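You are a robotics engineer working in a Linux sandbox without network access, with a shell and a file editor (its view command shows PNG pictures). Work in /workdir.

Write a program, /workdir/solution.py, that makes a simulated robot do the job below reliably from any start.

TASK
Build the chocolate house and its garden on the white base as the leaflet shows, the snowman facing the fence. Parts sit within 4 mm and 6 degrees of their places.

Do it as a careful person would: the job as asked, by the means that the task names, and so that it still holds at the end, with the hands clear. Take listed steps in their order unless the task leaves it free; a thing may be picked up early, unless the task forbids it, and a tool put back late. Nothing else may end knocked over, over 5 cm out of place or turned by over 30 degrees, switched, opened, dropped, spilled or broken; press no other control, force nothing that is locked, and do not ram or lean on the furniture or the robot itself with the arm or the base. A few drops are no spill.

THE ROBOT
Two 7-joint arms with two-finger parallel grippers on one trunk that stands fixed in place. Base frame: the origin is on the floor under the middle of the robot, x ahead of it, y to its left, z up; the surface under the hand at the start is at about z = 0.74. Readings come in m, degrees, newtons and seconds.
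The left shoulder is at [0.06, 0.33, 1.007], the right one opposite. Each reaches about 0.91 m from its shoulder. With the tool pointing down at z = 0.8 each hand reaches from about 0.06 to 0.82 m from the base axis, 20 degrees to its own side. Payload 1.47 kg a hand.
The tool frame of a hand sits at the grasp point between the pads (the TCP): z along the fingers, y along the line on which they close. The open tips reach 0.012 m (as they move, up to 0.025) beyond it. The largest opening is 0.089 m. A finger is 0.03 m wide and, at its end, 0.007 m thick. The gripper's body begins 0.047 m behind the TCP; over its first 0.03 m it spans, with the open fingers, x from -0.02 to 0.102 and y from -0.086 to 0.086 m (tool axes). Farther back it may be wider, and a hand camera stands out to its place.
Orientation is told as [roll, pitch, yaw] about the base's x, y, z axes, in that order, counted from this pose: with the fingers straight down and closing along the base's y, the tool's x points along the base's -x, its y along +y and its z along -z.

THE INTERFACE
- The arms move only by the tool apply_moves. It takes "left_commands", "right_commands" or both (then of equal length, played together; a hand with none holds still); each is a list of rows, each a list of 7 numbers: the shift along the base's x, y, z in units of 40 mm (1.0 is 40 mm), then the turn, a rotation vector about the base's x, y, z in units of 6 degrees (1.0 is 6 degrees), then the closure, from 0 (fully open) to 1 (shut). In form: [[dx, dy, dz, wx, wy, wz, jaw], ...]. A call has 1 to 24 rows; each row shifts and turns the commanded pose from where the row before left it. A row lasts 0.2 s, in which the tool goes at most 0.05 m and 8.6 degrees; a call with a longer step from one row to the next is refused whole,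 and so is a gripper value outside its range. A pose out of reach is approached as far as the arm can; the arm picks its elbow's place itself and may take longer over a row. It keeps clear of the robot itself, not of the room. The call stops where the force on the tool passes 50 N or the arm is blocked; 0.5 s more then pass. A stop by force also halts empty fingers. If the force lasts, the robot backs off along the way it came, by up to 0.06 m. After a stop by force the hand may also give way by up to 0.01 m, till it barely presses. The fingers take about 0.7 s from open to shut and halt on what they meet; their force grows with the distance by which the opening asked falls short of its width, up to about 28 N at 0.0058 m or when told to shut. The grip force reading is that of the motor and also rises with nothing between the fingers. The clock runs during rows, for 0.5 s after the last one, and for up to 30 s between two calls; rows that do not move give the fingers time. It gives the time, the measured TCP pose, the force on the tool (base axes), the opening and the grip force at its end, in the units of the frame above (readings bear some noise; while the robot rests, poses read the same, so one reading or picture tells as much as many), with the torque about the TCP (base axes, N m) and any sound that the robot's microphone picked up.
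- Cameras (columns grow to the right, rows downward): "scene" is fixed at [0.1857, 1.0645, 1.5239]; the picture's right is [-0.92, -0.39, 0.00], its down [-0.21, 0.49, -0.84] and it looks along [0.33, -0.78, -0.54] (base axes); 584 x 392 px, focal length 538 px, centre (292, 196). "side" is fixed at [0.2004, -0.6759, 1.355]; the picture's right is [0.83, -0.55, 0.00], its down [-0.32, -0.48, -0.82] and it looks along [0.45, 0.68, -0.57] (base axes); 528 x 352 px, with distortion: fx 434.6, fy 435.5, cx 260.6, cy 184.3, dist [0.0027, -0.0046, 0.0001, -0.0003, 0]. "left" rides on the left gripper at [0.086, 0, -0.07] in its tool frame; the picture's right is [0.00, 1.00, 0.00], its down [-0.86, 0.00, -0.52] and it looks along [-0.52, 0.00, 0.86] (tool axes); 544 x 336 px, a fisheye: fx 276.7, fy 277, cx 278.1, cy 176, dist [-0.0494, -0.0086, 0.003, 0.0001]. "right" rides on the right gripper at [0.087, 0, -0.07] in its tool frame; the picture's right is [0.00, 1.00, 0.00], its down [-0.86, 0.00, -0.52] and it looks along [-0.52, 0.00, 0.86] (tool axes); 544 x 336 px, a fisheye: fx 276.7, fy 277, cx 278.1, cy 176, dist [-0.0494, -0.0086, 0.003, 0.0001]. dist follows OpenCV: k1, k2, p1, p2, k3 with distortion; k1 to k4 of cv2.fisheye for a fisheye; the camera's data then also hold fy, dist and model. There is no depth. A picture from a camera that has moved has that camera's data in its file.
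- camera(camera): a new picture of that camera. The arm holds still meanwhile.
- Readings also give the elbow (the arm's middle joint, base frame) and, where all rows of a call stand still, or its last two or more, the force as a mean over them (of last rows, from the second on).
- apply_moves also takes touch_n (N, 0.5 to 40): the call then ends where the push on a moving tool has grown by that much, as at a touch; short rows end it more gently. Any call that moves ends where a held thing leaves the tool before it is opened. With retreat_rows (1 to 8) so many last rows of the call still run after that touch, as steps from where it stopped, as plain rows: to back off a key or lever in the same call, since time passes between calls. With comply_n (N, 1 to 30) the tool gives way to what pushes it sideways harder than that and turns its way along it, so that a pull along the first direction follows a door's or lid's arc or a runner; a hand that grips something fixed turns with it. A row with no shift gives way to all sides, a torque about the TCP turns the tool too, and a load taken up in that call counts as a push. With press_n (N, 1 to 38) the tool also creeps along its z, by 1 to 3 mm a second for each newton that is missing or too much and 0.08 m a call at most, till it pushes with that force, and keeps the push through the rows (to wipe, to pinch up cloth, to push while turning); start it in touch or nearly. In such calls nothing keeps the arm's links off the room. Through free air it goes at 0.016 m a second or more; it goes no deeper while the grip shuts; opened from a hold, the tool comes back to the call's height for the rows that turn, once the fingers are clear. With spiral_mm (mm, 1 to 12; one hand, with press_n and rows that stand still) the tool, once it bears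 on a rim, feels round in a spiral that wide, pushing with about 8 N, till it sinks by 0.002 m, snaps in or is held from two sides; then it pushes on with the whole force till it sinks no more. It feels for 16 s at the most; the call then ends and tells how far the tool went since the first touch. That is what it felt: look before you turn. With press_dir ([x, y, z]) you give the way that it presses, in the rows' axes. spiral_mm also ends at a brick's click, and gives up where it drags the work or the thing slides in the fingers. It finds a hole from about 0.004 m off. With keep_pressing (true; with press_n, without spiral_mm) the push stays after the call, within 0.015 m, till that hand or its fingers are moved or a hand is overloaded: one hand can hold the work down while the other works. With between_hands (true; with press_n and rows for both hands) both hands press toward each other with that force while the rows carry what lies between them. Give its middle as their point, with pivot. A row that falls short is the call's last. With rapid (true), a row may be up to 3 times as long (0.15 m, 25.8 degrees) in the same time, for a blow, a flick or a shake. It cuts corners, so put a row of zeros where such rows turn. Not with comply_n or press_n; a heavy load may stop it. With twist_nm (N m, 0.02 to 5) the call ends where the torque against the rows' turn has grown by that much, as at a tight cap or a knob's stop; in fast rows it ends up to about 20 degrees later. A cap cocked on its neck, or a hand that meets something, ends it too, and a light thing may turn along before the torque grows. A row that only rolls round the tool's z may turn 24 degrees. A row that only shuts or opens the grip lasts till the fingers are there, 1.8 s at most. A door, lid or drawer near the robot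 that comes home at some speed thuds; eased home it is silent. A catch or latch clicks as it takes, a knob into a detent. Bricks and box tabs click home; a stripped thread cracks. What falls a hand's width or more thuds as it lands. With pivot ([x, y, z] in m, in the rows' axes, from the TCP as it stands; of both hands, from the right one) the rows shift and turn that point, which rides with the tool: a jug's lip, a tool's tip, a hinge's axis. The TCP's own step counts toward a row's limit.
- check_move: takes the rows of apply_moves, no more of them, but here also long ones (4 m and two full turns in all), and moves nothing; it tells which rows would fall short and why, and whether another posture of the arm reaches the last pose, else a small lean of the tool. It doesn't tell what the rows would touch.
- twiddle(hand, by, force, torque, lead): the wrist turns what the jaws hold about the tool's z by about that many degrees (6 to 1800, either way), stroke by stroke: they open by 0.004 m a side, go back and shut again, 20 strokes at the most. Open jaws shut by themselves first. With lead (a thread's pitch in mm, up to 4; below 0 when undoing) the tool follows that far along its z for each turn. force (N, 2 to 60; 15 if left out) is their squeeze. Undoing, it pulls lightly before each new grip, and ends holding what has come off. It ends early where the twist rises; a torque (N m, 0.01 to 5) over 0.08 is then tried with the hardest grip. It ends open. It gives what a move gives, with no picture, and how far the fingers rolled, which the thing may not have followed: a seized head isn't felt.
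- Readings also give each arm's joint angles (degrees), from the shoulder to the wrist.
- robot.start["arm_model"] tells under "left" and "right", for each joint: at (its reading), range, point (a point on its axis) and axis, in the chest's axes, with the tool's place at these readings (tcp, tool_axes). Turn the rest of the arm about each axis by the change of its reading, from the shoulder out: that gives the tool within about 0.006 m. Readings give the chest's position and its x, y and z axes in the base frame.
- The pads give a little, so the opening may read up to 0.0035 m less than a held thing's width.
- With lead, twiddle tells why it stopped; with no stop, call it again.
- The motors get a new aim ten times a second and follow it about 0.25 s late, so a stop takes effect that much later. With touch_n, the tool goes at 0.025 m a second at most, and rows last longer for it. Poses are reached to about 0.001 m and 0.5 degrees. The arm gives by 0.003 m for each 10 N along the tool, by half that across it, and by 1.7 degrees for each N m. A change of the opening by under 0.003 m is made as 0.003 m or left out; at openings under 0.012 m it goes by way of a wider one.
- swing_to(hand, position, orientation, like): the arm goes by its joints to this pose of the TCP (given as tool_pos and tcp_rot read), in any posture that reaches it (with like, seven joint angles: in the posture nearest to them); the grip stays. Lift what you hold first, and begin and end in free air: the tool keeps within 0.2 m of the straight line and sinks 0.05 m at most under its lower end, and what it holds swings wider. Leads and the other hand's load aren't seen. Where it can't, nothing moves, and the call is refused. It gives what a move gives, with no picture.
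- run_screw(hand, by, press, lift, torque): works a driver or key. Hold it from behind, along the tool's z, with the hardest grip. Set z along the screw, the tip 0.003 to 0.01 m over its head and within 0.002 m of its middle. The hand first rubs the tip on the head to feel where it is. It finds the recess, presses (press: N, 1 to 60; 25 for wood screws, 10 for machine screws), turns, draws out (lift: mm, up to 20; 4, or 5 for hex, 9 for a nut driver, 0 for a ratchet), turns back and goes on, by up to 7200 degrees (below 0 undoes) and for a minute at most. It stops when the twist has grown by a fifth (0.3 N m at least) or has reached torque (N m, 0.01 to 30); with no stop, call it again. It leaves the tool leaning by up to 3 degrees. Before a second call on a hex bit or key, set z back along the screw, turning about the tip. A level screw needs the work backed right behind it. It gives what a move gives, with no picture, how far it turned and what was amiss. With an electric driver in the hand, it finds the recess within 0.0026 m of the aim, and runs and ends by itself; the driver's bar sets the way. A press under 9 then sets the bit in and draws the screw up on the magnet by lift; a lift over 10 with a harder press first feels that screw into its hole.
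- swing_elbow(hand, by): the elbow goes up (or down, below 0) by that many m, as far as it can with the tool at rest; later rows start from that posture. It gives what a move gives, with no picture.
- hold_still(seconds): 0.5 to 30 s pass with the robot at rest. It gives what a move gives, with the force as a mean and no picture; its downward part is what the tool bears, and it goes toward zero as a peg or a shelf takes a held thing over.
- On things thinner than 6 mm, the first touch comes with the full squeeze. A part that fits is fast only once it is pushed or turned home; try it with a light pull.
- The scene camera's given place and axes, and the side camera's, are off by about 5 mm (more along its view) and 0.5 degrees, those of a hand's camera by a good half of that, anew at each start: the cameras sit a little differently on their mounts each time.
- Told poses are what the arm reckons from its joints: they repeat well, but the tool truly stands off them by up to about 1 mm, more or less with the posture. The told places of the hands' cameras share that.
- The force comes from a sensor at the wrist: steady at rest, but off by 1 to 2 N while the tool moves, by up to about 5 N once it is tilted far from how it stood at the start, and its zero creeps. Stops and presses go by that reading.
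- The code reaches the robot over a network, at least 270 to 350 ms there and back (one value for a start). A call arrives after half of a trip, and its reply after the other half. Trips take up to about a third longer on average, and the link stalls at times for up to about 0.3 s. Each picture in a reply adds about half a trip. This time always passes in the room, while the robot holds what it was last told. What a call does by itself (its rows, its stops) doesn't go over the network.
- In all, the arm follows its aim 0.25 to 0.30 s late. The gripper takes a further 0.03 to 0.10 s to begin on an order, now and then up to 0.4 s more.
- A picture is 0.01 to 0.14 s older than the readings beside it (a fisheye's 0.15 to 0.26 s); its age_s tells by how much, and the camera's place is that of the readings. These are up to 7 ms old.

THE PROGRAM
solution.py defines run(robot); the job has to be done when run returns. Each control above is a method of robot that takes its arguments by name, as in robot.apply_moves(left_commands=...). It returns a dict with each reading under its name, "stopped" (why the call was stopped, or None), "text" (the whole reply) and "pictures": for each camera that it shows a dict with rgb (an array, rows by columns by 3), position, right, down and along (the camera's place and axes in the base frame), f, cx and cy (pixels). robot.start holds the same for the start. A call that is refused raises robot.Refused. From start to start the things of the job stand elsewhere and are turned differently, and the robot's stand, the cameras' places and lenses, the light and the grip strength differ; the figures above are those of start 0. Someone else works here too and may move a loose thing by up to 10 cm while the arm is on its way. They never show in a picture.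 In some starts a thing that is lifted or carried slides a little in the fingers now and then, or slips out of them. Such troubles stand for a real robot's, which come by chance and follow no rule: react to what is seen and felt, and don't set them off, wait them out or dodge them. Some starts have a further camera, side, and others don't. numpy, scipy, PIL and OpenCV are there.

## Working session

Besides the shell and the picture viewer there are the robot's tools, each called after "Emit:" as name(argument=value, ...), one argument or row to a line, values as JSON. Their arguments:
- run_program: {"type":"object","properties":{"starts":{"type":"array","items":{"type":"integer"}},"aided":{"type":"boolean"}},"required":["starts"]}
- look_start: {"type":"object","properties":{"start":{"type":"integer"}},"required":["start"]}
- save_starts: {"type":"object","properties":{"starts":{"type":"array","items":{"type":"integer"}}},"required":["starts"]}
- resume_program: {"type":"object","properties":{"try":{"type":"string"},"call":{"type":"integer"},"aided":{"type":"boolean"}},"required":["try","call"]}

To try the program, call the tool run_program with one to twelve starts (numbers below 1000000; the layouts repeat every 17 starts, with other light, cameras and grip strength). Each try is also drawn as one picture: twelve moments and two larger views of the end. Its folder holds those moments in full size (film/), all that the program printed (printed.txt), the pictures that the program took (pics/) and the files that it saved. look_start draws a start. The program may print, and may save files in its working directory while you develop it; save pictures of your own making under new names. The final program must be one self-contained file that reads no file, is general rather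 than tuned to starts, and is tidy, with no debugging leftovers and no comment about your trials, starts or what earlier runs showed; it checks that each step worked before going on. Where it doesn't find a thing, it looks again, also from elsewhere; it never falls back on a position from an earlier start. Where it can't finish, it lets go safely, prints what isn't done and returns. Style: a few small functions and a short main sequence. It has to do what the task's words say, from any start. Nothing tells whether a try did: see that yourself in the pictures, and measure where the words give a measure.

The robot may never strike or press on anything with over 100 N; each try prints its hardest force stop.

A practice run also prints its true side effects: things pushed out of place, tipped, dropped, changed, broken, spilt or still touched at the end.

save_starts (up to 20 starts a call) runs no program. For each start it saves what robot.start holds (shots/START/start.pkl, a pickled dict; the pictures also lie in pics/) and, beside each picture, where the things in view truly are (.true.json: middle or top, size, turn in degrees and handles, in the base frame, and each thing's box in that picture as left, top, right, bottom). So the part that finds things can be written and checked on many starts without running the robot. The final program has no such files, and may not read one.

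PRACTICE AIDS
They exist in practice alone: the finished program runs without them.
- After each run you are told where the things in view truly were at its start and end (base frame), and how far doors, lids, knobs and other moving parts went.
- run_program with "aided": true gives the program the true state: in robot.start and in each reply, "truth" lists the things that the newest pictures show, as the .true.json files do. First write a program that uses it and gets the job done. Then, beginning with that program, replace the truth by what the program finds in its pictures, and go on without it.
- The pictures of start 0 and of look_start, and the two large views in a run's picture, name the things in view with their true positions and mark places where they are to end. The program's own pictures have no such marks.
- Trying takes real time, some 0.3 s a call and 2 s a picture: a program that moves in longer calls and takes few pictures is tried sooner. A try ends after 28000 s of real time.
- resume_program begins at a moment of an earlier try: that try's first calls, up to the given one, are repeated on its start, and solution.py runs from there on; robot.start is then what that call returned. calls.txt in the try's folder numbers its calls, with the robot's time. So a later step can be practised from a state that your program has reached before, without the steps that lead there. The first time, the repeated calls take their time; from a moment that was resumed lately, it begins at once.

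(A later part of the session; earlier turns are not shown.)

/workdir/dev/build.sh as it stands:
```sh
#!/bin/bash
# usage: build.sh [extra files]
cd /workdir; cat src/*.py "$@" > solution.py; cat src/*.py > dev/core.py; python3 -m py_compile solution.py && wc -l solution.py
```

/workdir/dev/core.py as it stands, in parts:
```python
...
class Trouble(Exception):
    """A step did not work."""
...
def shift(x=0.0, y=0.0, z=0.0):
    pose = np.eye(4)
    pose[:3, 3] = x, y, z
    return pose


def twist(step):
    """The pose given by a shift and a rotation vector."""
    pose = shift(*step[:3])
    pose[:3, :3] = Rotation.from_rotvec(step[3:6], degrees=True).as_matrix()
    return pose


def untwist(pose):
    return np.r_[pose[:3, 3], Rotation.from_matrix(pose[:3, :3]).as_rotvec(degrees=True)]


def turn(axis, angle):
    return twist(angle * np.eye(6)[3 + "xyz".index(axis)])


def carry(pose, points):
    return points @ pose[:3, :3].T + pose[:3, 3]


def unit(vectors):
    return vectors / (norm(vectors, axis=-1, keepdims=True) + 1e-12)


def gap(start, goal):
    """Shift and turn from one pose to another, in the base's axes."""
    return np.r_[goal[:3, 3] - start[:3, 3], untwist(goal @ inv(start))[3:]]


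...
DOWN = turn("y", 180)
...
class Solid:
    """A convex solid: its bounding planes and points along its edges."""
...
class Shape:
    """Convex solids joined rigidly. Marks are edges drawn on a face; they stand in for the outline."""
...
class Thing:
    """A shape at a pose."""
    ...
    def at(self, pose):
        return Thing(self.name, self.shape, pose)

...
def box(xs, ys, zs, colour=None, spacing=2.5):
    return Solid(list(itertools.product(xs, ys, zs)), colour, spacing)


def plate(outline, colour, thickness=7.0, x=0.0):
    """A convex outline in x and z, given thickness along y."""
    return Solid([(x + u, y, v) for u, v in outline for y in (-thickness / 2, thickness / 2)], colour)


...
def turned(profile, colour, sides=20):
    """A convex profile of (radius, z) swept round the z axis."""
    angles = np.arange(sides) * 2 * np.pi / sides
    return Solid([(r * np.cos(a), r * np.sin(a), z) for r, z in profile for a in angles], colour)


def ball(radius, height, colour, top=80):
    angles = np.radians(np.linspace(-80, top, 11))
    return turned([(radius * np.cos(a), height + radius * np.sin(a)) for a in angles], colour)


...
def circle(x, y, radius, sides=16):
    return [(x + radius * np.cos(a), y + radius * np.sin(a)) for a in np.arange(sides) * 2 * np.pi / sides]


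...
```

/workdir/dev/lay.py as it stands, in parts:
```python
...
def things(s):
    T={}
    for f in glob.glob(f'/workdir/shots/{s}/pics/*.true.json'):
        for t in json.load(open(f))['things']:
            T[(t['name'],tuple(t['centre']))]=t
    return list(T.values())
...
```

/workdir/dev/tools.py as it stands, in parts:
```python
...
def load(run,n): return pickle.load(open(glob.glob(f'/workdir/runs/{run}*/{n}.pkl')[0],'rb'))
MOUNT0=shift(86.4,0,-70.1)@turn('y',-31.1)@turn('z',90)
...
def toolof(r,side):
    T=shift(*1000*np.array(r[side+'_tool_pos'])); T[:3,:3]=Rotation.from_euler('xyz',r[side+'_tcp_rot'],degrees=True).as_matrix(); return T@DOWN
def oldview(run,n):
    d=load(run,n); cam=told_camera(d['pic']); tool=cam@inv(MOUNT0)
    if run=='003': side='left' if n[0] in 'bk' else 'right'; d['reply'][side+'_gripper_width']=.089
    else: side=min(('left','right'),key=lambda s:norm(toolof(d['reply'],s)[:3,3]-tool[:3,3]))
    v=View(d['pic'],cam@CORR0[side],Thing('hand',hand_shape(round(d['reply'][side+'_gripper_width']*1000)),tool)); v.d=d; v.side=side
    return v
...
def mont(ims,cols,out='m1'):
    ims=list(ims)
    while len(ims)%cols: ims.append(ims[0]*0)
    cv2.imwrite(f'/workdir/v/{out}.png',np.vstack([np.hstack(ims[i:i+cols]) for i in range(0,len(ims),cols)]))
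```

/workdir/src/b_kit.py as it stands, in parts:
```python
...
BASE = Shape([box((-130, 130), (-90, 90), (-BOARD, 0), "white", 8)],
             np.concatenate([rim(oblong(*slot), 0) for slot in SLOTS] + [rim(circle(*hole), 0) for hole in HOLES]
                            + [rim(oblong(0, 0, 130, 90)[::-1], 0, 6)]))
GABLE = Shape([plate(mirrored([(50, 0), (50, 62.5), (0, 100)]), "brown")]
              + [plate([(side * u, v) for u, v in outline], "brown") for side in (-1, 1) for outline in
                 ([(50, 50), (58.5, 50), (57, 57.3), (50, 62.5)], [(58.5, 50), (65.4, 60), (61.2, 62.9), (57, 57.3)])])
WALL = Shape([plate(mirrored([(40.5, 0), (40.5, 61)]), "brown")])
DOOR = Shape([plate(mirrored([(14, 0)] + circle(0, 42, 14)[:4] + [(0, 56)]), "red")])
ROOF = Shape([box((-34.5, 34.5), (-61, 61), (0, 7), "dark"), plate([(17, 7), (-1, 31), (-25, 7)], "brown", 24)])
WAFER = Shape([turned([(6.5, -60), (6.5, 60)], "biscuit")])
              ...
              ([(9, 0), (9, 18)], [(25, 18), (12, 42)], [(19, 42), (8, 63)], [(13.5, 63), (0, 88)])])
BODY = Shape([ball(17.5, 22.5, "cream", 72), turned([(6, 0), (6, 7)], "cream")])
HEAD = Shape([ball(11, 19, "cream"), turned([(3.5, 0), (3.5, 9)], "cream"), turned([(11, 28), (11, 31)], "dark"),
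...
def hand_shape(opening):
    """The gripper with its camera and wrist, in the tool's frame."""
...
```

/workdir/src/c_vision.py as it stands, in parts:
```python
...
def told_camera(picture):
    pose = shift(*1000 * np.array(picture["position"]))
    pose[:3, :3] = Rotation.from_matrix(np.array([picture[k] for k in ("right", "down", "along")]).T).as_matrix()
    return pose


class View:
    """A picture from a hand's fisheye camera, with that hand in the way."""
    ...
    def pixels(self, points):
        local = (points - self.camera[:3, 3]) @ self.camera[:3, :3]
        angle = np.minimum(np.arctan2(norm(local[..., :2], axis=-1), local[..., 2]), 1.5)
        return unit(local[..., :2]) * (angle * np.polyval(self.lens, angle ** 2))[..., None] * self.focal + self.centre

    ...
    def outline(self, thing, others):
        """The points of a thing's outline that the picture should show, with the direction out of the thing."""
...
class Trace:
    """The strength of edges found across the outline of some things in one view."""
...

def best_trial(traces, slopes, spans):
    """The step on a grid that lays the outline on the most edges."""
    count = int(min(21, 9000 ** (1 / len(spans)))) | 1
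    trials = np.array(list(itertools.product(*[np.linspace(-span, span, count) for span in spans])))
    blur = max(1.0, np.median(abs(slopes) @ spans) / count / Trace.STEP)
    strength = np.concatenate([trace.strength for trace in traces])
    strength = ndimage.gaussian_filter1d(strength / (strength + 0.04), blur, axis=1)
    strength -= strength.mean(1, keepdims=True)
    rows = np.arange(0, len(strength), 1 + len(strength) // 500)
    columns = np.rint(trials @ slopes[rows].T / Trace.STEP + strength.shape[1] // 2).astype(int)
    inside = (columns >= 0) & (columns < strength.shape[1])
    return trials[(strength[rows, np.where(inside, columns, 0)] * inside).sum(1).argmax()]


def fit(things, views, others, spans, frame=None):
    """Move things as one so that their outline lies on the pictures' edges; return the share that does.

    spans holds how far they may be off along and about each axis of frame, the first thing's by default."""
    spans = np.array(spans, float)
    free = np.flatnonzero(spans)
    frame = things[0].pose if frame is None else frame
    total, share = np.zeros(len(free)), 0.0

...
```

View /workdir/v/m1.png

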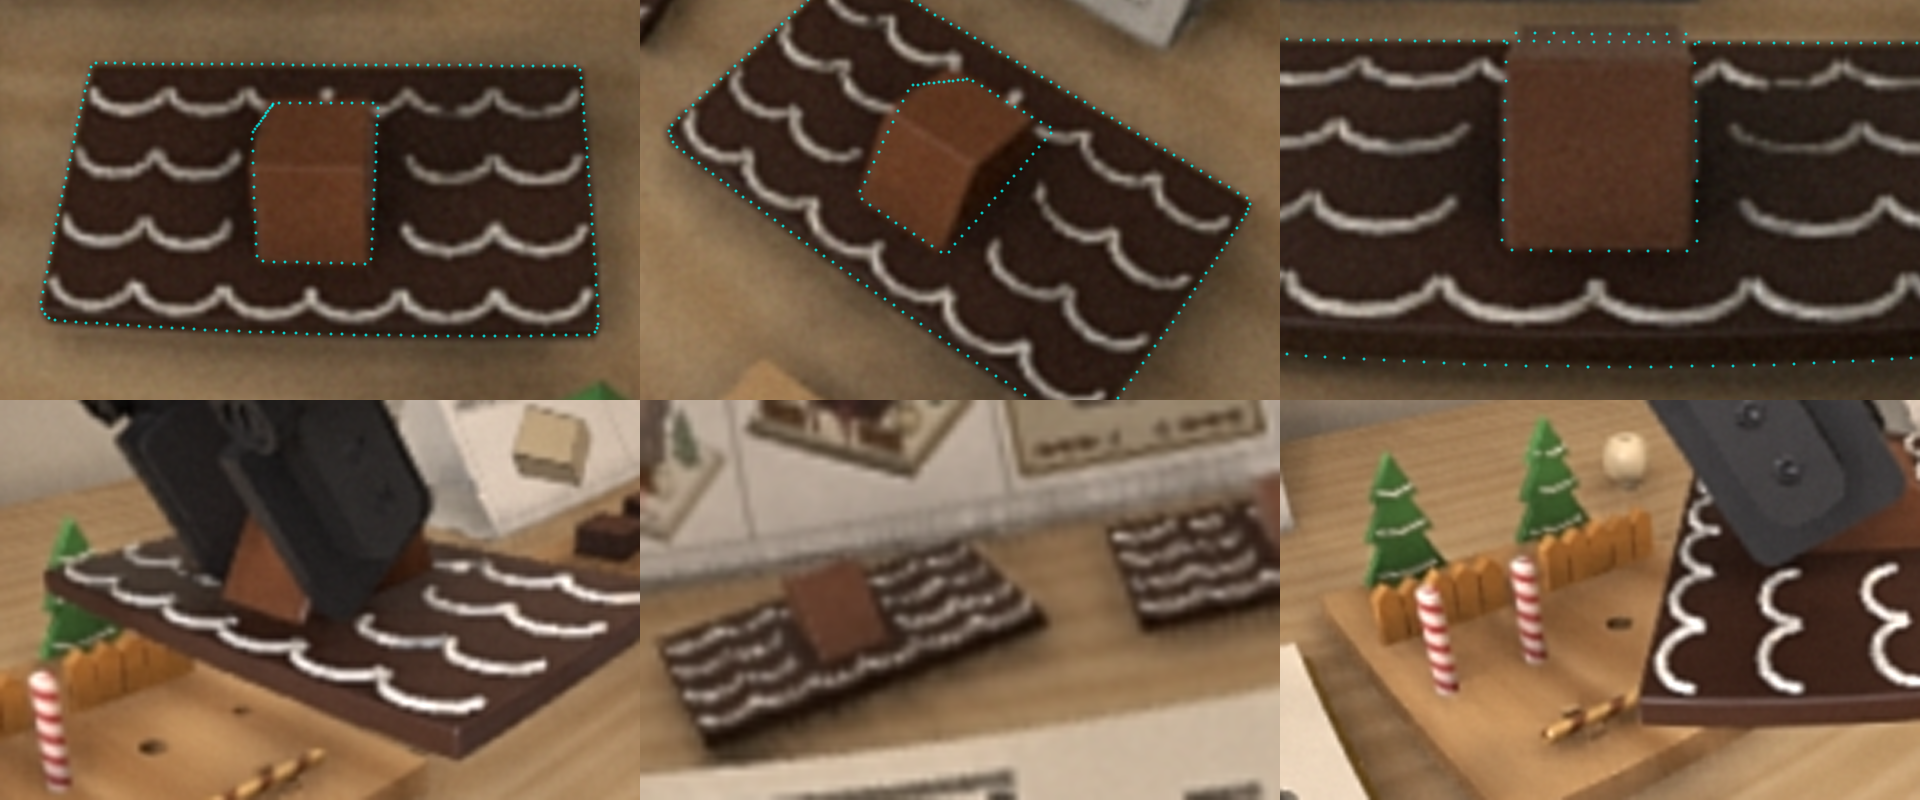

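```bash
cd /workdir; python3 - <<'E'
s=open('src/b_kit.py').read()
s=s.replace('''ROOF = Shape([box((-34.5, 34.5), (-61, 61), (0, 7), "dark"), plate([(17, 7), (-1, 31), (-25, 7)], "brown", 24)])''','''ROOF = Shape([box((-34, 34), (-61, 61), (3.7, 10.7), "dark"), plate([(20, 10.7), (0, 31), (-20, 10.7)], "brown", 24)])''')
s=s.replace('''ball(17.5, 22.5, "cream", 72)''','''ball(17.7, 23, "cream", 66)''')
a=s.index('HEAD = '); b=s.index('STICK = ')
s=s[:a]+'''HEAD = Shape([ball(12, 18.3, "cream"), turned([(3.5, 0), (3.5, 8)], "cream"), turned([(12.5, 28), (12.5, 30)], "dark"),
              turned([(8, 30), (8, 41)], "dark"),
              Solid([(x, -11, z) for x, z in circle(0, 18.3, 2, 8)] + [(0, -20, 18.3)], "orange", 1)])
'''+s[b:]
open('src/b_kit.py','w').write(s)
s=open('src/c_vision.py').read()
a=s.index('def best_trial'); b=s.index('def fit(')
s=s[:a]+'''def best_trial(traces, slopes, spans):
    """The step that lays the outline on the most edges, sought on ever finer grids."""
    count = int(min(15, 7000 ** (1 / len(spans)))) | 1
    grid = np.array(list(itertools.product(np.linspace(-1, 1, count), repeat=len(spans))))
    rows = np.arange(0, len(slopes), 1 + len(slopes) // 400)
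    strength, slopes = np.concatenate([trace.strength for trace in traces])[rows], slopes[rows]
    best = np.zeros(len(spans))
    for zoom in (1.0, 0.3):
        blur = max(1.0, zoom * np.median(norm(slopes * spans, axis=1)) / count / Trace.STEP)
        score = ndimage.gaussian_filter1d(strength / (strength + 0.04), blur, axis=1)
        score -= score.mean(1, keepdims=True)
        trials = best + zoom * spans * grid
        columns = np.rint(trials @ slopes.T / Trace.STEP + score.shape[1] // 2).astype(int)
        inside = (columns >= 0) & (columns < score.shape[1])
        best = trials[(score[np.arange(len(rows)), columns * inside] * inside).sum(1).argmax()]
    return best


'''+s[b:]
open('src/c_vision.py','w').write(s)
E
cat > src/d_arm.py <<'E'


# ---------------------------------------------------------------- the arms

FULL_OPENING = 88.9
TRAVEL_HEIGHT = 1000.0


class Chain:
    """An arm's kinematics, for postures with the elbow up."""

    def __init__(self, start, side):
        model, chest = start["arm_model"][side], np.array(start["chest axes"])
        origin = 1000 * np.array(start["chest position"])
        self.at, self.limits = np.array(model["at"]), np.array(model["range"])
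        self.points = 1000 * np.array(model["point"]) @ chest + origin
        self.axes = unit(np.array(model["axis"]) @ chest)
        self.tool = shift(*1000 * np.array(model["tcp"]) @ chest + origin)
        self.tool[:3, :3] = Rotation.from_matrix((np.array(model["tool_axes"]) @ chest).T).as_matrix()
        self.shoulder = self.points[0]

    def forward(self, joints):
        """The tool's pose and each joint's point and axis, for a stack of postures."""
        pose, points, axes = np.tile(np.eye(4), (len(joints), 1, 1)), [], []
        for point, axis, angles in zip(self.points, self.axes, (joints - self.at).T):
            points.append(pose[:, :3] @ np.r_[point, 1])
            axes.append(pose[:, :3, :3] @ axis)
            link = np.tile(np.eye(4), (len(joints), 1, 1))
            link[:, :3, :3] = Rotation.from_rotvec(angles[:, None] * axis, degrees=True).as_matrix()
            link[:, :3, 3] = point - link[:, :3, :3] @ point
            pose = pose @ link
        return pose @ self.tool, np.stack(points, 1), np.stack(axes, 1)

    def solve(self, goals):
        """Joint angles for a stack of tool poses, and the strain of each: 0 at ease, 1 or more out of reach."""
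        goals = np.array(goals)
        wrist = goals[:, :3, 3] - 200 * goals[:, :3, 2] - self.shoulder
        joints = np.tile([0.0, 10, 0, 95, 0, 70, 0], (len(goals), 1))
        joints[:, 0] = np.degrees(np.arctan2(wrist[:, 1], wrist[:, 0])) * np.sign(self.axes[0, 2])
        for step in range(30):
            pose, points, axes = self.forward(joints)
            spin = Rotation.from_matrix(goals[:, :3, :3] @ pose[:, :3, :3].transpose(0, 2, 1)).as_rotvec()
            error = np.c_[goals[:, :3, 3] - pose[:, :3, 3], 250 * spin]
            slopes = np.concatenate([np.cross(axes, pose[:, None, :3, 3] - points), 250 * axes], axis=2)
            slopes[:, slice(0, 6) if step < 3 else 2] = 0
            change = np.linalg.solve(slopes @ slopes.transpose(0, 2, 1) + 300 * np.eye(7), slopes @ error[..., None])
            joints += np.degrees(change[..., 0]).clip(-(60 if step < 3 else 20), 60 if step < 3 else 20)
        joints = (joints + 180) % 360 - 180
        room = np.minimum(joints - self.limits[:, 0], self.limits[:, 1] - joints).min(1)
        stretch = norm(points[:, 5] - self.shoulder, axis=1)
        strain = np.max([(stretch - 570) / 78, (25 - room) / 20, (40 - abs(joints[:, 5])) / 25,
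                         norm(error, axis=1) - 1], axis=0)
        return joints, strain.clip(0)


class Arm:
    """One arm with its gripper and camera."""

    def __init__(self, robot, side):
        self.robot, self.side, self.chain = robot, side, Chain(robot.start, side)
        self.read(robot.start)
        self.opening = min(self.width, FULL_OPENING)
        self.told_mount = inv(self.pose) @ told_camera(robot.start["pictures"][side])
        self.mount = self.told_mount

    def read(self, reply):
        self.pose = shift(*1000 * np.array(reply[self.side + "_tool_pos"]))
        self.pose[:3, :3] = Rotation.from_euler("xyz", reply[self.side + "_tcp_rot"], degrees=True).as_matrix()
        self.pose = self.pose @ DOWN
        self.width = 1000 * reply[self.side + "_gripper_width"]
        self.force = np.array(reply[self.side + "_wrist_force"])
        self.squeeze = reply[self.side + "_grip_force"]
        return reply["stopped"]

    def play(self, steps, **options):
        """Play shifts and turns; return why the robot stopped early, if it did."""
        jaw = float(np.clip(1 - self.opening / FULL_OPENING, 0, 1))
        rows = [[*map(float, np.array(step) / (40, 40, 40, 6, 6, 6)), jaw] for step in steps]
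        for first in range(0, len(rows), 24):
            reply = self.robot.apply_moves(**{self.side + "_commands": rows[first:first + 24]}, **options)
            if self.read(reply):
                return reply["stopped"]
        return None

    def line(self, goal, stride=30.0, **options):
        """Go straight to a pose, by stride mm a row, and settle."""
        step = gap(self.pose, goal)
        count = int(max(norm(step[:3]) / stride, norm(step[3:]) / 6)) + 1
        return self.play([step / count] * count + [np.zeros(6)] * 2, **options)

    def grip(self, opening):
        self.opening = opening
        return self.play([np.zeros(6)])

    def reaches(self, poses):
        return self.chain.solve(poses)[1] < 1

    def aloft(self, pose):
        """The nearest pose at travelling height that is easy to reach."""
        inward = unit((self.chain.shoulder - pose[:3, 3]) * (1, 1, 0))
        poses = [shift(*back * inward[:2], max(0, TRAVEL_HEIGHT - pose[2, 3])) @ pose for back in range(0, 161, 20)]
        return poses[(self.chain.solve(poses)[1] + 0.05 * np.arange(len(poses))).argmin()]

    def swing(self, goal):
        turned_by = Rotation.from_matrix((goal @ DOWN)[:3, :3]).as_euler("xyz", degrees=True)
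        try:
            self.read(self.robot.swing_to(hand=self.side, position=(goal[:3, 3] / 1000).tolist(),
                                          orientation=turned_by.tolist(), like=self.chain.solve([goal])[0][0].tolist()))
        except self.robot.Refused as refusal:
            raise Trouble(f"the {self.side} arm can't swing there: {refusal}") from None

    def travel(self, goal):
        """Go to a pose in free air by way of the travelling height."""
        if self.pose[2, 3] < TRAVEL_HEIGHT - 10:
            self.line(self.aloft(self.pose), 40)
        self.swing(self.aloft(goal))
        stopped = self.line(goal, 40)
        if norm(gap(self.pose, goal)) > 6:
            raise Trouble(f"the {self.side} arm fell short: {stopped}")

    def look(self):
        picture = self.robot.camera(camera=self.side)["pictures"][self.side]
        self.pose = told_camera(picture) @ inv(self.told_mount)
        return View(picture, self.pose @ self.mount, Thing("hand", hand_shape(round(self.width)), self.pose))


def tool_pose(place, yaw, lean=0.0):
    """The tool at a place with its camera toward yaw, leaning toward the camera's side."""
    return shift(*place) @ turn("z", yaw) @ turn("y", lean) @ turn("x", 180)


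def bearing(vector):
    return np.degrees(np.arctan2(vector[1], vector[0]))


def calibrate(arm, base):
    """Find how the camera truly sits on the hand, from looks at the base from all round."""
    outward = (base.pose[:3, 3] - arm.chain.shoulder) * (1, 1, 0)
    above = base.pose[:3, 3] + (0, 0, 130) - unit(outward) * max(0, norm(outward) - 620)
    poses = [tool_pose(above, bearing(outward) + yaw) for yaw in (-135, -45, 45, 135)]
    poses += [tool_pose(above + (0, 0, 10) - 70 * unit(outward), bearing(outward) + yaw, lean)
              for yaw, lean in ((150, 12), (0, -35))]
    looks = []
    for pose in itertools.compress(poses, arm.reaches(poses)):
        arm.travel(pose)
        view, seen = arm.look(), base.at(base.pose)
        fit([seen], [view], [], (14, 14, 8, 0, 0, 3))
        if fit([seen], [view], [], (2, 2, 2, 1, 1, 1)) > 0.6:
            points = view.outline(seen, [])[0][::3]
            looks.append((view, carry(inv(seen.pose), points), view.pixels(points)))
    if len(looks) < 4:
        raise Trouble(f"the {arm.side} camera doesn't see the base well")

    def misses(guess):
        for view, _, _ in looks:
            view.camera = view.hand.pose @ arm.mount @ twist(guess[:6])
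        pose = base.pose @ shift(*guess[6:9]) @ turn("z", guess[9])
        return np.concatenate([(view.pixels(carry(pose, points)) - pixels).ravel() for view, points, pixels in looks]
                              + [guess[:6] * (0.3, 0.3, 0.3, 3, 3, 3)])

    best = least_squares(misses, np.zeros(10), loss="soft_l1", f_scale=0.7).x
    arm.mount = arm.mount @ twist(best[:6])
    base.pose = base.pose @ shift(*best[6:9]) @ turn("z", best[9])
E
dev/build.sh; python3 - <<'E'
import sys; sys.path.insert(0,'dev')
from tools import *
st=pickle.load(open('shots/0/start.pkl','rb'))
for side in ('left','right'):
    c=Chain(st,side); sg=1 if side=='left' else -1
    P=[tool_pose((435,157*sg,1027),180),tool_pose((760,330*sg,800),0),tool_pose((740,330*sg,800),90),tool_pose((760,50*sg,780),0,-25),tool_pose((330,100*sg,820),-90),tool_pose((600,-100*sg,830),90,60),tool_pose((500,100*sg,830),180,-60),tool_pose((500,100*sg,830),0,37)]
    t=time.time(); q,s=c.solve(P); print(np.c_[q,s].round(1),time.time()-t)
print(untwist(inv(MOUNT0)@inv(toolof(st,'left'))@told_camera(st['pictures']['left'])), st['pictures']['left']['right'].tolist())
E
```

```text
536 solution.py
[[  24.8  -12.6    0.   120.4   -0.    72.2 -155.2    0.3]
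 [   0.    59.4    0.    53.9   -0.    66.7    0.     0.7]
 [   0.    53.1    0.    65.2   -0.    61.7   90.     0.5]
 [  23.3   55.9    0.    72.1  -19.4   30.3   38.2    0.4]
 [  40.4   -6.3    0.   151.6    0.    34.7  -49.6    0.2]
 [  26.5   43.7    0.    91.9   84.6   51.1   53.5    0. ]
 [  17.8   79.5    0.    22.5   21.8  134.5 -155.2    1. ]
 [  21.3   42.9    0.    79.    12.6   93.1   18.     0. ]] 0.009305477142333984
[[  24.8  -12.7    0.   120.4   -0.    72.2 -155.2    0.3]
 [  -0.    59.3    0.    54.1   -0.    66.6    0.     0.7]
 [  -0.    53.     0.    65.3   -0.    61.6  -90.     0.5]
 [  23.3   55.8    0.    72.2  -19.4   30.2   38.2    0.4]
 [  40.4   -6.4    0.   151.6   -0.    34.7  130.4    0.2]
 [  52.    70.     0.    35.   -42.3  130.   -55.   265.6]
 [  17.7   79.5    0.    22.5   21.8  134.5 -155.2    1. ]
 [  21.2   42.9    0.    79.1   12.6   93.1   18.     0. ]] 0.008928537368774414
[ 0.   -0.09 -0.05  0.05  0.11  0.01] [-0.0008, 1.0, 0.0017]
```

```bash
cd /workdir; python3 - <<'E'
import sys; sys.path.insert(0,'dev')
from tools import *
np.set_printoptions(precision=3)
for side in ('left','right'):
    A=[];B=[]
    for s in range(17):
        st=pickle.load(open(f'shots/{s}/start.pkl','rb')); c=told_camera(st['pictures'][side])
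        A.append(untwist(inv(toolof(st,side))@c@inv(MOUNT0))); B.append(untwist(inv(Chain(st,side).tool)@c@inv(MOUNT0)))
    print(np.mean(A,0),np.std(A,0)); print(np.mean(B,0),np.std(B,0))
E
```

```text
[-0.076  0.14  -0.055 -0.004 -0.009  0.025] [0.367 0.281 0.211 0.052 0.051 0.045]
[-0.096  0.114 -0.085  0.011 -0.02   0.013] [0.389 0.298 0.259 0.045 0.044 0.047]
[-0.124 -0.337 -0.056  0.007 -0.019  0.009] [0.499 0.399 0.177 0.055 0.053 0.049]
[-0.212 -0.334 -0.097  0.009 -0.019  0.017] [0.539 0.388 0.197 0.046 0.044 0.043]
```

```bash
cd /workdir; python3 - <<'E'
import sys; sys.path.insert(0,'dev')
from tools import *
import os
np.set_printoptions(precision=3)
st=pickle.load(open(f'shots/0/start.pkl','rb'))
for run in ('005','006'):
  for side in ('left','right'):
    A=[]
    for f in sorted(glob.glob(f'runs/{run}_start0/*.pkl')):
        v=oldview(run,os.path.basename(f)[:-4])
        if v.side==side: A.append(untwist(inv(toolof(v.d['reply'],side))@told_camera(v.d['pic'])@inv(MOUNT0)))
    print(run,side,len(A),np.median(A,0),np.std(A,0), untwist(inv(toolof(st,side))@told_camera(st['pictures'][side])@inv(MOUNT0)))
E
```

```text
005 left 12 [-0.219  0.51  -0.246 -0.062 -0.104 -0.036] [0.492 0.298 0.158 0.033 0.032 0.042] [ 0.16   0.185  0.073 -0.096  0.049 -0.045]
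005 right 6 [-0.204 -0.444  0.119 -0.07  -0.013  0.069] [0.145 0.29  0.045 0.008 0.003 0.002] [-0.153 -0.386  0.234 -0.081  0.056 -0.01 ]
006 left 14 [-0.075 -0.187 -0.274 -0.032  0.058 -0.025] [1.823 8.214 3.627 0.292 0.363 0.663] [ 0.16   0.185  0.073 -0.096  0.049 -0.045]
006 right 21 [-0.37   0.322  0.242  0.051  0.019 -0.025] [0.185 0.469 0.193 0.06  0.032 0.029] [-0.153 -0.386  0.234 -0.081  0.056 -0.01 ]
```

```bash
cd /workdir; df -h . | tail -1; python3 - <<'E'
s=open('src/d_arm.py').read()
s=s.replace('''        self.told_mount = inv(self.pose) @ told_camera(robot.start["pictures"][side])
        self.mount = self.told_mount
''','''        mount = inv(self.pose) @ told_camera(robot.start["pictures"][side])
        self.told_mount = self.mount = (shift(mount[0, 3], 0, mount[2, 3]) @ turn("y", np.degrees(np.arcsin(mount[0, 2])))
                                        @ turn("z", 90))
''')
open('src/d_arm.py','w').write(s)
E
cat > dev/hook.py <<'E'


# ======== dev hook
import pickle as _pk, time as _time, traceback as _tb
np.set_printoptions(precision=2, suppress=True, linewidth=200)
LOG=[]; TRUTH={}; _views=[]; _t0=_time.time(); _CLOCK=[0]
_SH={id(v):k for k,v in list(globals().items()) if isinstance(v,Shape)}
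def _th(t): return (t.name,_SH.get(id(t.shape)),None if t.pose is None else t.pose.copy())
_logf=open('log.txt','w')
def dbg(*a): print('%.0f'%_CLOCK[0],*a,file=_logf,flush=True)
class _Rob:
    def __init__(s,r): s._r=r; s.start=r.start; s.Refused=r.Refused; s.last=r.start; s.n=0; s.npic=0
    def __getattr__(s,n):
        f=getattr(s._r,n)
        def g(**k):
            r=f(**k); s.n+=1
            if n=='camera': s.pic=r; s.npic+=1
            elif 'time_s' in r:
                s.last=r; _CLOCK[0]=r['time_s']
                ex=[l for l in r['text'].split('\n') if l and not l.startswith(('left_','right_','chest','time_s','left joints','right joints','truth'))]
                if ex: dbg('   call',s.n,n,{a:b for a,b in k.items() if 'commands' not in a},' | '.join(ex)[:300])
            return r
        return g
_look=Arm.look
def _look2(self,*a,**k):
    v=_look(self,*a,**k); r=self.robot.pic; p=r['pictures'][self.side]
    v.idx=len(_views); v.truth=r.get('truth'); v.call=self.robot.n
    _views.append(dict(png=cv2.imencode('.png',p['rgb'])[1],pic={k:x for k,x in p.items() if k!='rgb'},camera=v.camera.copy(),tool=v.hand.pose.copy(),width=self.width,side=self.side,truth=v.truth,call=v.call,t=_CLOCK[0]))
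    return v
Arm.look=_look2
_fit=fit
def fit(things,views,others,spans,frame=None,**k):
    before=[_th(t) for t in things]; sh=_fit(things,views,others,spans,frame,**k)
    LOG.append(dict(before=before,after=[_th(t) for t in things],views=[v.idx for v in views],others=[_th(t) for t in others if t not in things],spans=spans,frame=frame,share=sh))
    dbg('   fit#%d'%(len(LOG)-1),things[0].name,len(things),'v',[v.idx for v in views],'share %.2f'%sh,untwist(inv(before[0][2])@things[0].pose))
    return sh
def truths(r,name):
    out=[]
    for t in r or []:
        if t['name']==name: out.append(t)
    return out
_run=globals().get('run')
def run(robot):
    R=_Rob(robot)
    try: (globals().get('experiment') or _run)(R)
    except Exception: print(_tb.format_exc()[-700:])
    print('calls',R.n,'pics',R.npic,'sim %.0f real %.0f'%(_CLOCK[0],_time.time()-_t0))
    _pk.dump(dict(views=_views,fits=LOG),open('rec.pkl','wb'))
E
cat > dev/x1.py <<'E'

def experiment(robot):
    L,Rr=Arm(robot,'left'),Arm(robot,'right'); tr=robot.start['truth']
    P=lambda t,z:shift(t['centre'][0]*1e3,t['centre'][1]*1e3,z)@turn('z',t['yaw'])
    Rr.travel(tool_pose((300,-480,1050),90))
    base=Thing('base',BASE,P(truths(tr,'snow base')[0],756))
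    calibrate(L,base); dbg('mount',untwist(inv(L.told_mount)@L.mount),untwist(base.pose))
    z=base.pose[2,3]-10
    L.travel(tool_pose((450,300,1000),150)); v=L.look(); 
    F=P(truths(v.truth,'door slab')[0],z)@shift(0,84)
    rack=[Thing(n,s,F@shift(0,y)) for n,s,y in (('door',DOOR,-84),('wall',WALL,-42),('wall',WALL,0),('gable',GABLE,42),('gable',GABLE,84))]
    bo=Thing('board',Shape([box((-70,70),(-108,108),(-6,10))]),F); placed=[]
    for part,h,slot,tn in ((rack[3],95,shift(0,68.5,-10),'gable wall'),(rack[4],95,shift(0,-24.5,-10),'gable wall'),(rack[1],66,shift(-46.5,22,-10)@turn('z',90),'side wall'),(rack[2],66,shift(46.5,22,-10)@turn('z',90),'side wall')):
        G=tool_pose((0,0,h),0); L.opening=21
        if not L.reaches([part.pose@G])[0]: print('unreach'); continue
        L.travel(shift(0,0,50)@part.pose@G); v=L.look()
        fit(rack,[v],rack+[bo],(10,10,0,0,0,4)); fit([part],[v],rack+[bo],(.3,1,0,0,0,.5))
        L.line(shift(0,0,30)@part.pose@G); L.line(part.pose@G,10,touch_n=5); e0=gap(part.pose@G,L.pose)
        L.grip(0); v=L.look(); H=inv(L.pose)@part.pose; dbg('grasp',part.name,e0,'hand',untwist(inv(G@G@inv(G))@inv(H)),L.width)
        H=inv(G)@shift(-untwist(inv(G)@inv(H))[0],0,untwist(inv(G)@inv(H))[2])
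        rack.remove(part)
        def inhand(tag,v):
            q=part.at(L.pose@H); sh=fit([q],[v],[],(3,1,3,.5,2,.5)); ts=truths(v.truth,tn)
            t=min(ts,key=lambda t:norm(np.array(t['centre'])*1e3-L.pose[:3,3])) if ts else None
            dbg('inhand',tag,'w',L.width,'%.2f'%sh,untwist(inv(L.pose@H)@q.pose),t and (carry(inv(L.pose@H),np.array(t['centre'])*1e3).round(0),t['tilt']))
        L.line(shift(0,0,20)@L.pose,5); L.line(shift(0,0,60)@L.pose); inhand('lift',L.look())
        opts=[slot,slot@turn('z',180)]; st=L.chain.solve([base.pose@s@inv(H) for s in opts])[1]; slot=opts[st.argmin()]
        goal=lambda up:base.pose@shift(0,0,up)@slot@inv(H)
        L.travel(goal(60)); v=L.look(); inhand('over',v); fit([base],[v],placed+[part.at(L.pose@H)],(8,8,0,0,0,3))
        L.line(goal(25)); L.line(goal(13),4)
        for k in range(3):
            a=L.pose; v=L.look(); b0=base.pose; fit([base],[v],placed+[part.at(L.pose@H)],(2,2,1,0,0,1))
            e=untwist(inv(base.pose@shift(0,0,13)@slot)@L.pose@H); dbg('hover',e,'cam-read',gap(a,L.pose),'base',gap(b0,base.pose))
            if k==2 or (norm(e[:2])<.35 and abs(e[5])<.15): break
            L.line(goal(13))
        inhand('hover',v)
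        s=L.line(shift(0,0,-15)@L.pose,2,touch_n=10); d=untwist(inv(base.pose@slot)@L.pose@H); dbg('down',d,L.force); note='%s e%s z%.1f'%(part.name,e[[0,1,5]],d[2])
        if d[2]>2:
            s=L.play([np.zeros(6)]*2,press_n=12,spiral_mm=3,press_dir=[0,0,-1]); d=untwist(inv(base.pose@slot)@L.pose@H); dbg('spiral',d,L.force); note+=' spiral z%.1f'%d[2]
        print(note)
        v=L.look(); b0=base.pose; fit([base],[v],placed+[part.at(L.pose@H)],(4,4,0,0,0,2)); inhand('in',v)
        L.grip(21); L.line(shift(0,0,60)@L.pose,15); placed.append(part.at(base.pose@slot))
    L.travel(tool_pose((350,420,1050),-90))
    if abs(base.pose[0,3]-586)<3:
        L.travel(tool_pose((330,200,950),135,40))
        R=tool_pose((754,-52,779),180,30); Rr.opening=40; Rr.travel(shift(0,0,40)@R); Rr.line(R,10,touch_n=5); Rr.grip(0); Rr.line(shift(-30,0,50)@R)
        for yaw,lean in ((-45,-30),(0,-30),(45,0)):
            Rr.travel(tool_pose((520,-30,1010),yaw,lean)); v=L.look(); _views[-1]['roof']=Rr.pose@inv(R)@shift(768,-52,740.3)@turn('z',180)
        Rr.travel(shift(0,0,40)@R); Rr.line(R,5,touch_n=3); Rr.grip(40); Rr.line(shift(-30,0,50)@R)
E
dev/build.sh dev/hook.py dev/x1.py
```

```text
/dev/vda        252G  1.6G   80G   2% /
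634 solution.py
```

Emit:
run_program(
  starts=[0],
  aided=true,
)

```text
start 0: the program ran to its end; ended at 245 s after 132 calls; force stops 0; side effects: none; picture: runs/009_start0/film.png
truly, at the start (base frame, m): snow base middle [0.586, 0.114, 0.748], turned -95.0 degrees; gable wall middle [0.588, 0.344, 0.796], turned -91.0 degrees; gable wall middle [0.546, 0.345, 0.796], turned -91.0 degrees; side wall middle [0.504, 0.345, 0.776], turned -91.0 degrees; side wall middle [0.462, 0.346, 0.776], turned -91.0 degrees; door slab middle [0.42, 0.346, 0.774], turned -91.0 degrees; fir tree middle [0.686, -0.099, 0.79], turned -90.0 degrees; fir tree middle [0.687, -0.193, 0.79], turned -90.0 degrees; fence panel middle [0.642, -0.1, 0.766], turned -90.0 degrees; fence panel middle [0.643, -0.194, 0.766], turned -90.0 degrees; roof slab middle [0.767, -0.052, 0.755], turned 180.0 degrees; candy stick middle [0.59, -0.075, 0.776], turned -90.0 degrees; roof slab middle [0.763, 0.105, 0.755], turned -161.0 degrees; candy stick middle [0.59, -0.121, 0.776], turned -90.0 degrees; wafer roll middle [0.532, -0.147, 0.762], turned 0.0 degrees; snowman body middle [0.758, -0.299, 0.759], turned 118.0 degrees
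truly, at the end (base frame, m): snow base middle [0.586, 0.11, 0.748], turned -95.0 degrees; gable wall middle [0.561, 0.113, 0.796], turned -95.0 degrees; gable wall middle [0.654, 0.104, 0.796], turned -95.0 degrees; side wall middle [0.604, 0.062, 0.776], turned -5.0 degrees; side wall middle [0.612, 0.155, 0.776], turned -5.0 degrees; door slab middle [0.419, 0.346, 0.774], turned -91.0 degrees; fir tree middle [0.686, -0.099, 0.79], turned -90.0 degrees; fir tree middle [0.687, -0.193, 0.79], turned -90.0 degrees; fence panel middle [0.642, -0.1, 0.766], turned -90.0 degrees; fence panel middle [0.643, -0.194, 0.766], turned -90.0 degrees; roof slab middle [0.767, -0.052, 0.755], turned 180.0 degrees; candy stick middle [0.59, -0.075, 0.776], turned -90.0 degrees; roof slab middle [0.763, 0.105, 0.755], turned -161.0 degrees; candy stick middle [0.59, -0.121, 0.776], turned -90.0 degrees; wafer roll middle [0.532, -0.147, 0.762], turned 0.0 degrees; snowman body middle [0.758, -0.299, 0.759], turned 118.0 degrees
gable e[-0.61  0.47  0.45] z-0.6
gable e[ 0.5  -0.37  0.24] z-0.2
wall e[0.32 0.39 0.28] z7.7 spiral z-0.8
wall e[ 0.2   0.15 -0.05] z8.1 spiral z-1.0
Traceback (most recent call last):
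  File "solution.py", line 582, in run
    try: (globals().get('experiment') or _run)(R)
         ~~~~~~~~~~~~~~~~~~~~~~~~~~~~~~~~~~~~~^^^
  File "solution.py", line 630, in experiment
    L.travel(tool_pose((330,200,950),135,40))
    ~~~~~~~~^^^^^^^^^^^^^^^^^^^^^^^^^^^^^^^^^
  File "solution.py", line 490, in travel
    self.swing(self.aloft(goal))
    ~~~~~~~~~~^^^^^^^^^^^^^^^^^^
  File "solution.py", line 484, in swing
    raise Trouble(f"the {self.side} arm can't swing there: {refusal}") from None
<run_path>.Trouble: the left arm can't swing there: it found no way there; nothing moved

calls 131 pics 37 sim 245 real 350
```

```bash
cd /workdir; cut -c1-230 runs/009_start0/log.txt | grep -v "call .* swing_to" | head -120
```

```text
9    fit#0 base 1 v [0] share 0.99 [ 1.78 -2.81  0.79  0.    0.   -0.43]
9    fit#1 base 1 v [0] share 0.99 [ 0.01  0.    0.06 -0.1   0.01  0.  ]
16    fit#2 base 1 v [1] share 0.97 [ 2.28  0.86  1.    0.    0.   -0.47]
16    fit#3 base 1 v [1] share 0.97 [ 0.   -0.    0.02  0.03 -0.02  0.  ]
24    fit#4 base 1 v [2] share 1.00 [-1.79  0.79  1.05  0.    0.   -0.39]
24    fit#5 base 1 v [2] share 1.00 [ 0.05  0.02  0.03 -0.01  0.16 -0.05]
32    fit#6 base 1 v [3] share 0.96 [-1.9  -2.72  0.53  0.    0.   -0.46]
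32    fit#7 base 1 v [3] share 0.96 [ 0.    0.02  0.11 -0.12  0.1   0.  ]
39    fit#8 base 1 v [4] share 0.98 [-1.55 -3.08 -0.24  0.    0.   -0.52]
39    fit#9 base 1 v [4] share 0.98 [-0.07 -0.17  0.3  -0.21  0.15  0.04]
39 mount [ 0.93  1.15  1.96 -0.15 -0.11  0.24] [584.99 114.03 756.04  -0.    -0.   -95.71]
54    fit#10 door 5 v [6] share 0.92 [-0.8  -0.9   0.    0.    0.    0.44]
54    fit#11 gable 1 v [6] share 0.91 [-0.04  0.2   0.    0.    0.   -0.23]
60 grasp gable [ 0.39 -0.43 -0.34  0.3  -0.    0.18] hand [ 0.    0.12  0.43 -0.08 -0.53  0.33] 6.8
65    fit#12 gable 1 v [8] share 0.82 [-0.33 -0.14 -0.73  0.06  0.26 -0.15]
65 inhand lift w 6.8 0.82 [-0.33 -0.14 -0.73  0.06  0.26 -0.15] (array([ 1.,  0., 50.]), 0)
72    fit#13 gable 1 v [9] share 0.80 [-0.56 -0.17 -0.5   0.05  0.42 -0.15]
72 inhand over w 6.8 0.80 [-0.56 -0.17 -0.5   0.05  0.42 -0.15] (array([ 2.,  1., 50.]), 0)
72    fit#14 base 1 v [9] share 1.00 [-0.56 -0.77  0.    0.    0.    0.1 ]
77    fit#15 base 1 v [10] share 1.00 [ 0.33  0.73  0.34  0.    0.   -0.02]
77 hover [-1.08 -0.59 -0.21  0.13  0.08 -0.06] cam-read [-0.36  0.56  0.43  0.09  0.06  0.01] base [ 0.7  -0.4   0.34  0.    0.   -0.02]
79    fit#16 base 1 v [11] share 1.00 [ 0.07 -0.01 -0.01  0.    0.    0.  ]
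79 hover [ 0.15 -0.71  0.63 -0.32 -0.16 -0.06] cam-read [-0.43  0.41  0.25  0.15  0.1   0.01] base [-0.01 -0.07 -0.01  0.    0.    0.  ]
81    fit#17 base 1 v [12] share 1.00 [ 0.08 -0.04  0.01  0.    0.   -0.01]
81 hover [-0.61  0.47 -0.51  0.14  0.08  0.45] cam-read [-0.61  0.03  0.12  0.19  0.05  0.02] base [-0.05 -0.08  0.01  0.    0.   -0.01]
81    fit#18 gable 1 v [12] share 0.83 [-0.67 -0.19 -0.49 -0.    0.52 -0.17]
81 inhand hover w 6.8 0.83 [-0.67 -0.19 -0.49 -0.    0.52 -0.17] (array([ 1.,  1., 50.]), 1)
85 down [-0.61  1.33 -0.64  0.2   0.3   0.43] [-0.7  0.3  3.1]
85    fit#19 base 1 v [13] share 0.98 [0.16 0.2  0.   0.   0.   0.04]
85    fit#20 gable 1 v [13] share 0.86 [-0.42 -0.33 -0.3  -0.07  0.33 -0.19]
85 inhand in w 6.8 0.86 [-0.42 -0.33 -0.3  -0.07  0.33 -0.19] (array([ 1.,  0., 50.]), 0)
96    fit#21 door 4 v [14] share 0.91 [-0.41 -0.29  0.    0.    0.   -0.23]
96    fit#22 gable 1 v [14] share 0.86 [-0.02  0.23  0.    0.    0.   -0.1 ]
102 grasp gable [ 0.26 -0.34  0.16  0.2  -0.   -0.21] hand [-0.27  0.27 -0.42 -0.02 -0.43  0.17] 6.8
107    fit#23 gable 1 v [16] share 0.87 [-1.   -0.15  0.3   0.07  0.74 -0.11]
107 inhand lift w 6.8 0.87 [-1.   -0.15  0.3   0.07  0.74 -0.11] (array([ 1.,  1., 50.]), 0)
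113    fit#24 gable 1 v [17] share 0.81 [ 0.79 -0.05  0.17  0.07  1.95 -0.26]
113 inhand over w 6.8 0.81 [ 0.79 -0.05  0.17  0.07  1.95 -0.26] (array([ 1.,  1., 50.]), 1)
113    fit#25 base 1 v [17] share 0.95 [ 0.06 -0.16  0.    0.    0.   -0.14]
118    fit#26 base 1 v [18] share 0.97 [-0.03  0.07 -0.33  0.    0.    0.01]
118 hover [-0.63 -0.13  0.04  0.4   0.13  0.22] cam-read [-0.19  0.41  0.5   0.13 -0.01 -0.01] base [ 0.08  0.03 -0.33  0.    0.    0.01]
120    fit#27 base 1 v [19] share 0.95 [ 0.2  -0.2  -0.14  0.    0.   -0.  ]
120 hover [-0.55  0.19 -0.26 -0.32  0.3  -0.26] cam-read [-0.52  0.53  0.25  0.11  0.11  0.01] base [-0.22 -0.18 -0.14  0.    0.   -0.  ]
122    fit#28 base 1 v [20] share 0.98 [0.11 0.06 0.09 0.   0.   0.02]
122 hover [ 0.5  -0.37  0.4  -0.08 -0.12  0.24] cam-read [-0.57  0.17  0.31  0.18  0.06  0.03] base [ 0.05 -0.11  0.09  0.    0.    0.02]
122    fit#29 gable 1 v [20] share 0.81 [-1.37 -0.32  1.38 -0.06  1.18 -0.15]
122 inhand hover w 6.8 0.81 [-1.37 -0.32  1.38 -0.06  1.18 -0.15] (array([ 1.,  1., 50.]), 1)
126 down [-0.05  0.45 -0.21  0.2   0.1   0.2 ] [1.1 1.1 2.1]
126    fit#30 base 1 v [21] share 0.97 [-0.16 -0.03  0.    0.    0.   -0.05]
126    fit#31 gable 1 v [21] share 0.75 [ 1.43 -0.35 -4.25 -0.21 -1.85 -0.25]
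126 inhand in w 6.8 0.75 [ 1.43 -0.35 -4.25 -0.21 -1.85 -0.25] (array([ 1.,  1., 50.]), 0)
136    fit#32 door 3 v [22] share 0.82 [ 0.    0.19  0.    0.    0.   -0.05]
136    fit#33 wall 1 v [22] share 0.71 [-0.    0.08  0.    0.    0.   -0.03]
142 grasp wall [-0.39 -0.21  0.46  0.   -0.   -0.03] hand [-0.34  0.68 -0.67 -0.02 -0.14  0.01] 6.8
147    fit#34 wall 1 v [24] share 0.91 [ 0.35 -0.34 -0.35  0.2  -0.55  0.21]
147 inhand lift w 6.8 0.91 [ 0.35 -0.34 -0.35  0.2  -0.55  0.21] (array([ 1.,  1., 30.]), 0)
155    fit#35 wall 1 v [25] share 0.94 [-1.6  -0.11 -1.63  0.05 -0.24 -0.35]
155 inhand over w 6.8 0.94 [-1.6  -0.11 -1.63  0.05 -0.24 -0.35] (array([ 1., -1., 31.]), 0)
155    fit#36 base 1 v [25] share 0.93 [-0.02 -0.15  0.    0.    0.    0.1 ]
159    fit#37 base 1 v [26] share 0.92 [ 0.09  0.25  0.32  0.    0.   -0.01]
159 hover [-1.63 -0.61  0.4   0.02 -0.01 -0.21] cam-read [-0.83  0.07  0.18  0.04  0.19  0.03] base [ 0.24 -0.11  0.32  0.    0.   -0.01]
161    fit#38 base 1 v [27] share 0.96 [-0.15 -0.1   0.11  0.    0.    0.02]
161 hover [ 0.32  0.39 -0.73  0.02 -0.03 -0.21] cam-read [-0.91  0.05  0.56  0.04  0.17  0.04] base [-0.09  0.16  0.11  0.    0.    0.02]
163    fit#39 base 1 v [28] share 0.96 [ 0.13  0.04 -0.17  0.    0.    0.01]
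163 hover [ 0.32  0.39  0.14  0.03 -0.03  0.28] cam-read [-0.99  0.    0.26  0.04  0.17  0.05] base [ 0.03 -0.13 -0.17  0.    0.    0.01]
163    fit#40 wall 1 v [28] share 0.47 [-2.42 -0.22 -1.98 -0.04 -0.59 -0.2 ]
163 inhand hover w 6.8 0.47 [-2.42 -0.22 -1.98 -0.04 -0.59 -0.2 ] (array([ 1., -0., 31.]), 0)
166    call 99 apply_moves {'touch_n': 10} stopped in row 7 (left hand): the force on the tool changed by as much as was asked; the commanded pose now lies on the row's line, as far along as the tool got
166 down [ 1.17 -0.09  7.68  0.   -0.3   0.34] [-0.2 -0.3 -0.3]
184    call 100 apply_moves {'press_n': 12, 'spiral_mm': 3, 'press_dir': [0, 0, -1]} the left tool went since the first touch: [-0.0012, 0.0004, -0.0002]
184 spiral [ 0.57 -0.56 -0.81 -0.6  -0.4   0.24] [ 2.5 -2.9  6.8]
184    fit#41 base 1 v [29] share 0.79 [0.75 1.6  0.   0.   0.   0.71]
184    fit#42 wall 1 v [29] share 0.41 [-0.96  0.27 -0.65  0.41 -0.43 -0.03]
184 inhand in w 6.8 0.41 [-0.96  0.27 -0.65  0.41 -0.43 -0.03] (array([ 1., -1., 30.]), 1)
196    fit#43 door 2 v [30] share 0.74 [ 0.05 -0.34  0.    0.    0.   -0.46]
196    fit#44 wall 1 v [30] share 0.75 [0.04 0.05 0.   0.   0.   0.36]
203 grasp wall [ 0.69  0.06  0.06 -0.3  -0.1   0.04] hand [-0.33 -0.17 -0.32 -0.14 -0.31 -0.1 ] 6.8
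208    fit#45 wall 1 v [32] share 0.92 [-1.31 -0.29 -0.84  0.02 -0.71 -0.1 ]
208 inhand lift w 6.8 0.92 [-1.31 -0.29 -0.84  0.02 -0.71 -0.1 ] (array([ 0.,  1., 30.]), 0)
216    fit#46 wall 1 v [33] share 0.90 [-0.36 -0.28 -0.17 -0.15 -0.9  -0.29]
216 inhand over w 6.8 0.90 [-0.36 -0.28 -0.17 -0.15 -0.9  -0.29] (array([ 1.,  0., 30.]), 0)
216    fit#47 base 1 v [33] share 0.84 [ 0.04 -0.12  0.    0.    0.   -0.02]
220    fit#48 base 1 v [34] share 0.71 [-0.16  1.46  0.54  0.    0.    0.05]
220 hover [-2.59 -0.87  0.1  -0.42  0.14 -0.06] cam-read [-0.7   0.08  0.42  0.09  0.14  0.04] base [1.47 0.03 0.54 0.   0.   0.05]
222    fit#49 base 1 v [35] share 0.75 [-0.02  0.06  0.03  0.    0.    0.01]
222 hover [ 0.2   0.15  0.15  0.24 -0.07 -0.05] cam-read [-0.76 -0.06  0.49  0.05  0.12  0.06] base [0.07 0.02 0.03 0.   0.   0.01]
222    fit#50 wall 1 v [35] share 0.41 [-0.15 -0.06 -0.28  0.06 -0.12 -0.13]
222 inhand hover w 6.8 0.41 [-0.15 -0.06 -0.28  0.06 -0.12 -0.13] (array([ 1., -1., 30.]), 0)
225    call 124 apply_moves {'touch_n': 10} stopped in row 8 (left hand): the force on the tool changed by as much as was asked; the commanded pose now lies on the row's line, as far along as the tool got
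225 down [ 2.43 -0.24  8.07  0.1  -0.8  -0.11] [-0.9  0.   1. ]
233    call 125 apply_moves {'press_n': 12, 'spiral_mm': 3, 'press_dir': [0, 0, -1]} the left tool went since the first touch: [-0.0028, -0.0037, -0.009] | stopped in row 2 (left hand): it sank and bears again, or is held from two
233 spiral [-1.15 -2.97 -1.03  1.1   0.5  -0.02] [ 0.  -0.1  1. ]
233    fit#51 base 1 v [36] share 0.82 [ 2.23 -2.    0.    0.    0.   -0.26]
233    fit#52 wall 1 v [36] share 0.43 [ 1.53 -0.3   1.13  0.01  0.36  0.1 ]
233 inhand in w 6.8 0.43 [ 1.53 -0.3   1.13  0.01  0.36  0.1 ] (array([ 1., -0., 31.]), 1)
```

```bash
cd /workdir; cat >> dev/tools.py <<'E'
import core
class Rec:
    def __init__(s,run):
        s.dir=glob.glob(f'/workdir/runs/{run}*')[0]; d=pickle.load(open(s.dir+'/rec.pkl','rb')); s.V,s.F=d['views'],d['fits']; s.d=d
    def view(s,i):
        r=s.V[i]; v=View(dict(r['pic'],rgb=cv2.imdecode(r['png'],1)),r['camera'],Thing('hand',hand_shape(round(r['width'])),r['tool'])); v.r=r; return v
    def things(s,l): return [Thing(n,getattr(core,k),p) for n,k,p in l if k and p is not None]
    def fit(s,i,when='after'):
        f=s.F[i]; return s.things(f[when]),[s.view(k) for k in f['views']],s.things(f['others']),f['spans'],f['frame']
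    def draw(s,i,scale=2,crop=None,when='after',k=-1):
        t,v,o,_,_=s.fit(i,when); return draw(v[k],t,o+t,scale,crop,label=f'#{i} {s.F[i]["share"]:.2f}')
E
python3 - <<'E'
import sys; sys.path.insert(0,'dev')
from tools import *
R=Rec('009')
mont([R.draw(i,1.7) for i in (15,37,47,48)],2); mont([R.draw(i,3,(330,560)) for i in (12,18,34,35,40,50)],6,'m2')
E
```

```text
(no output)
```

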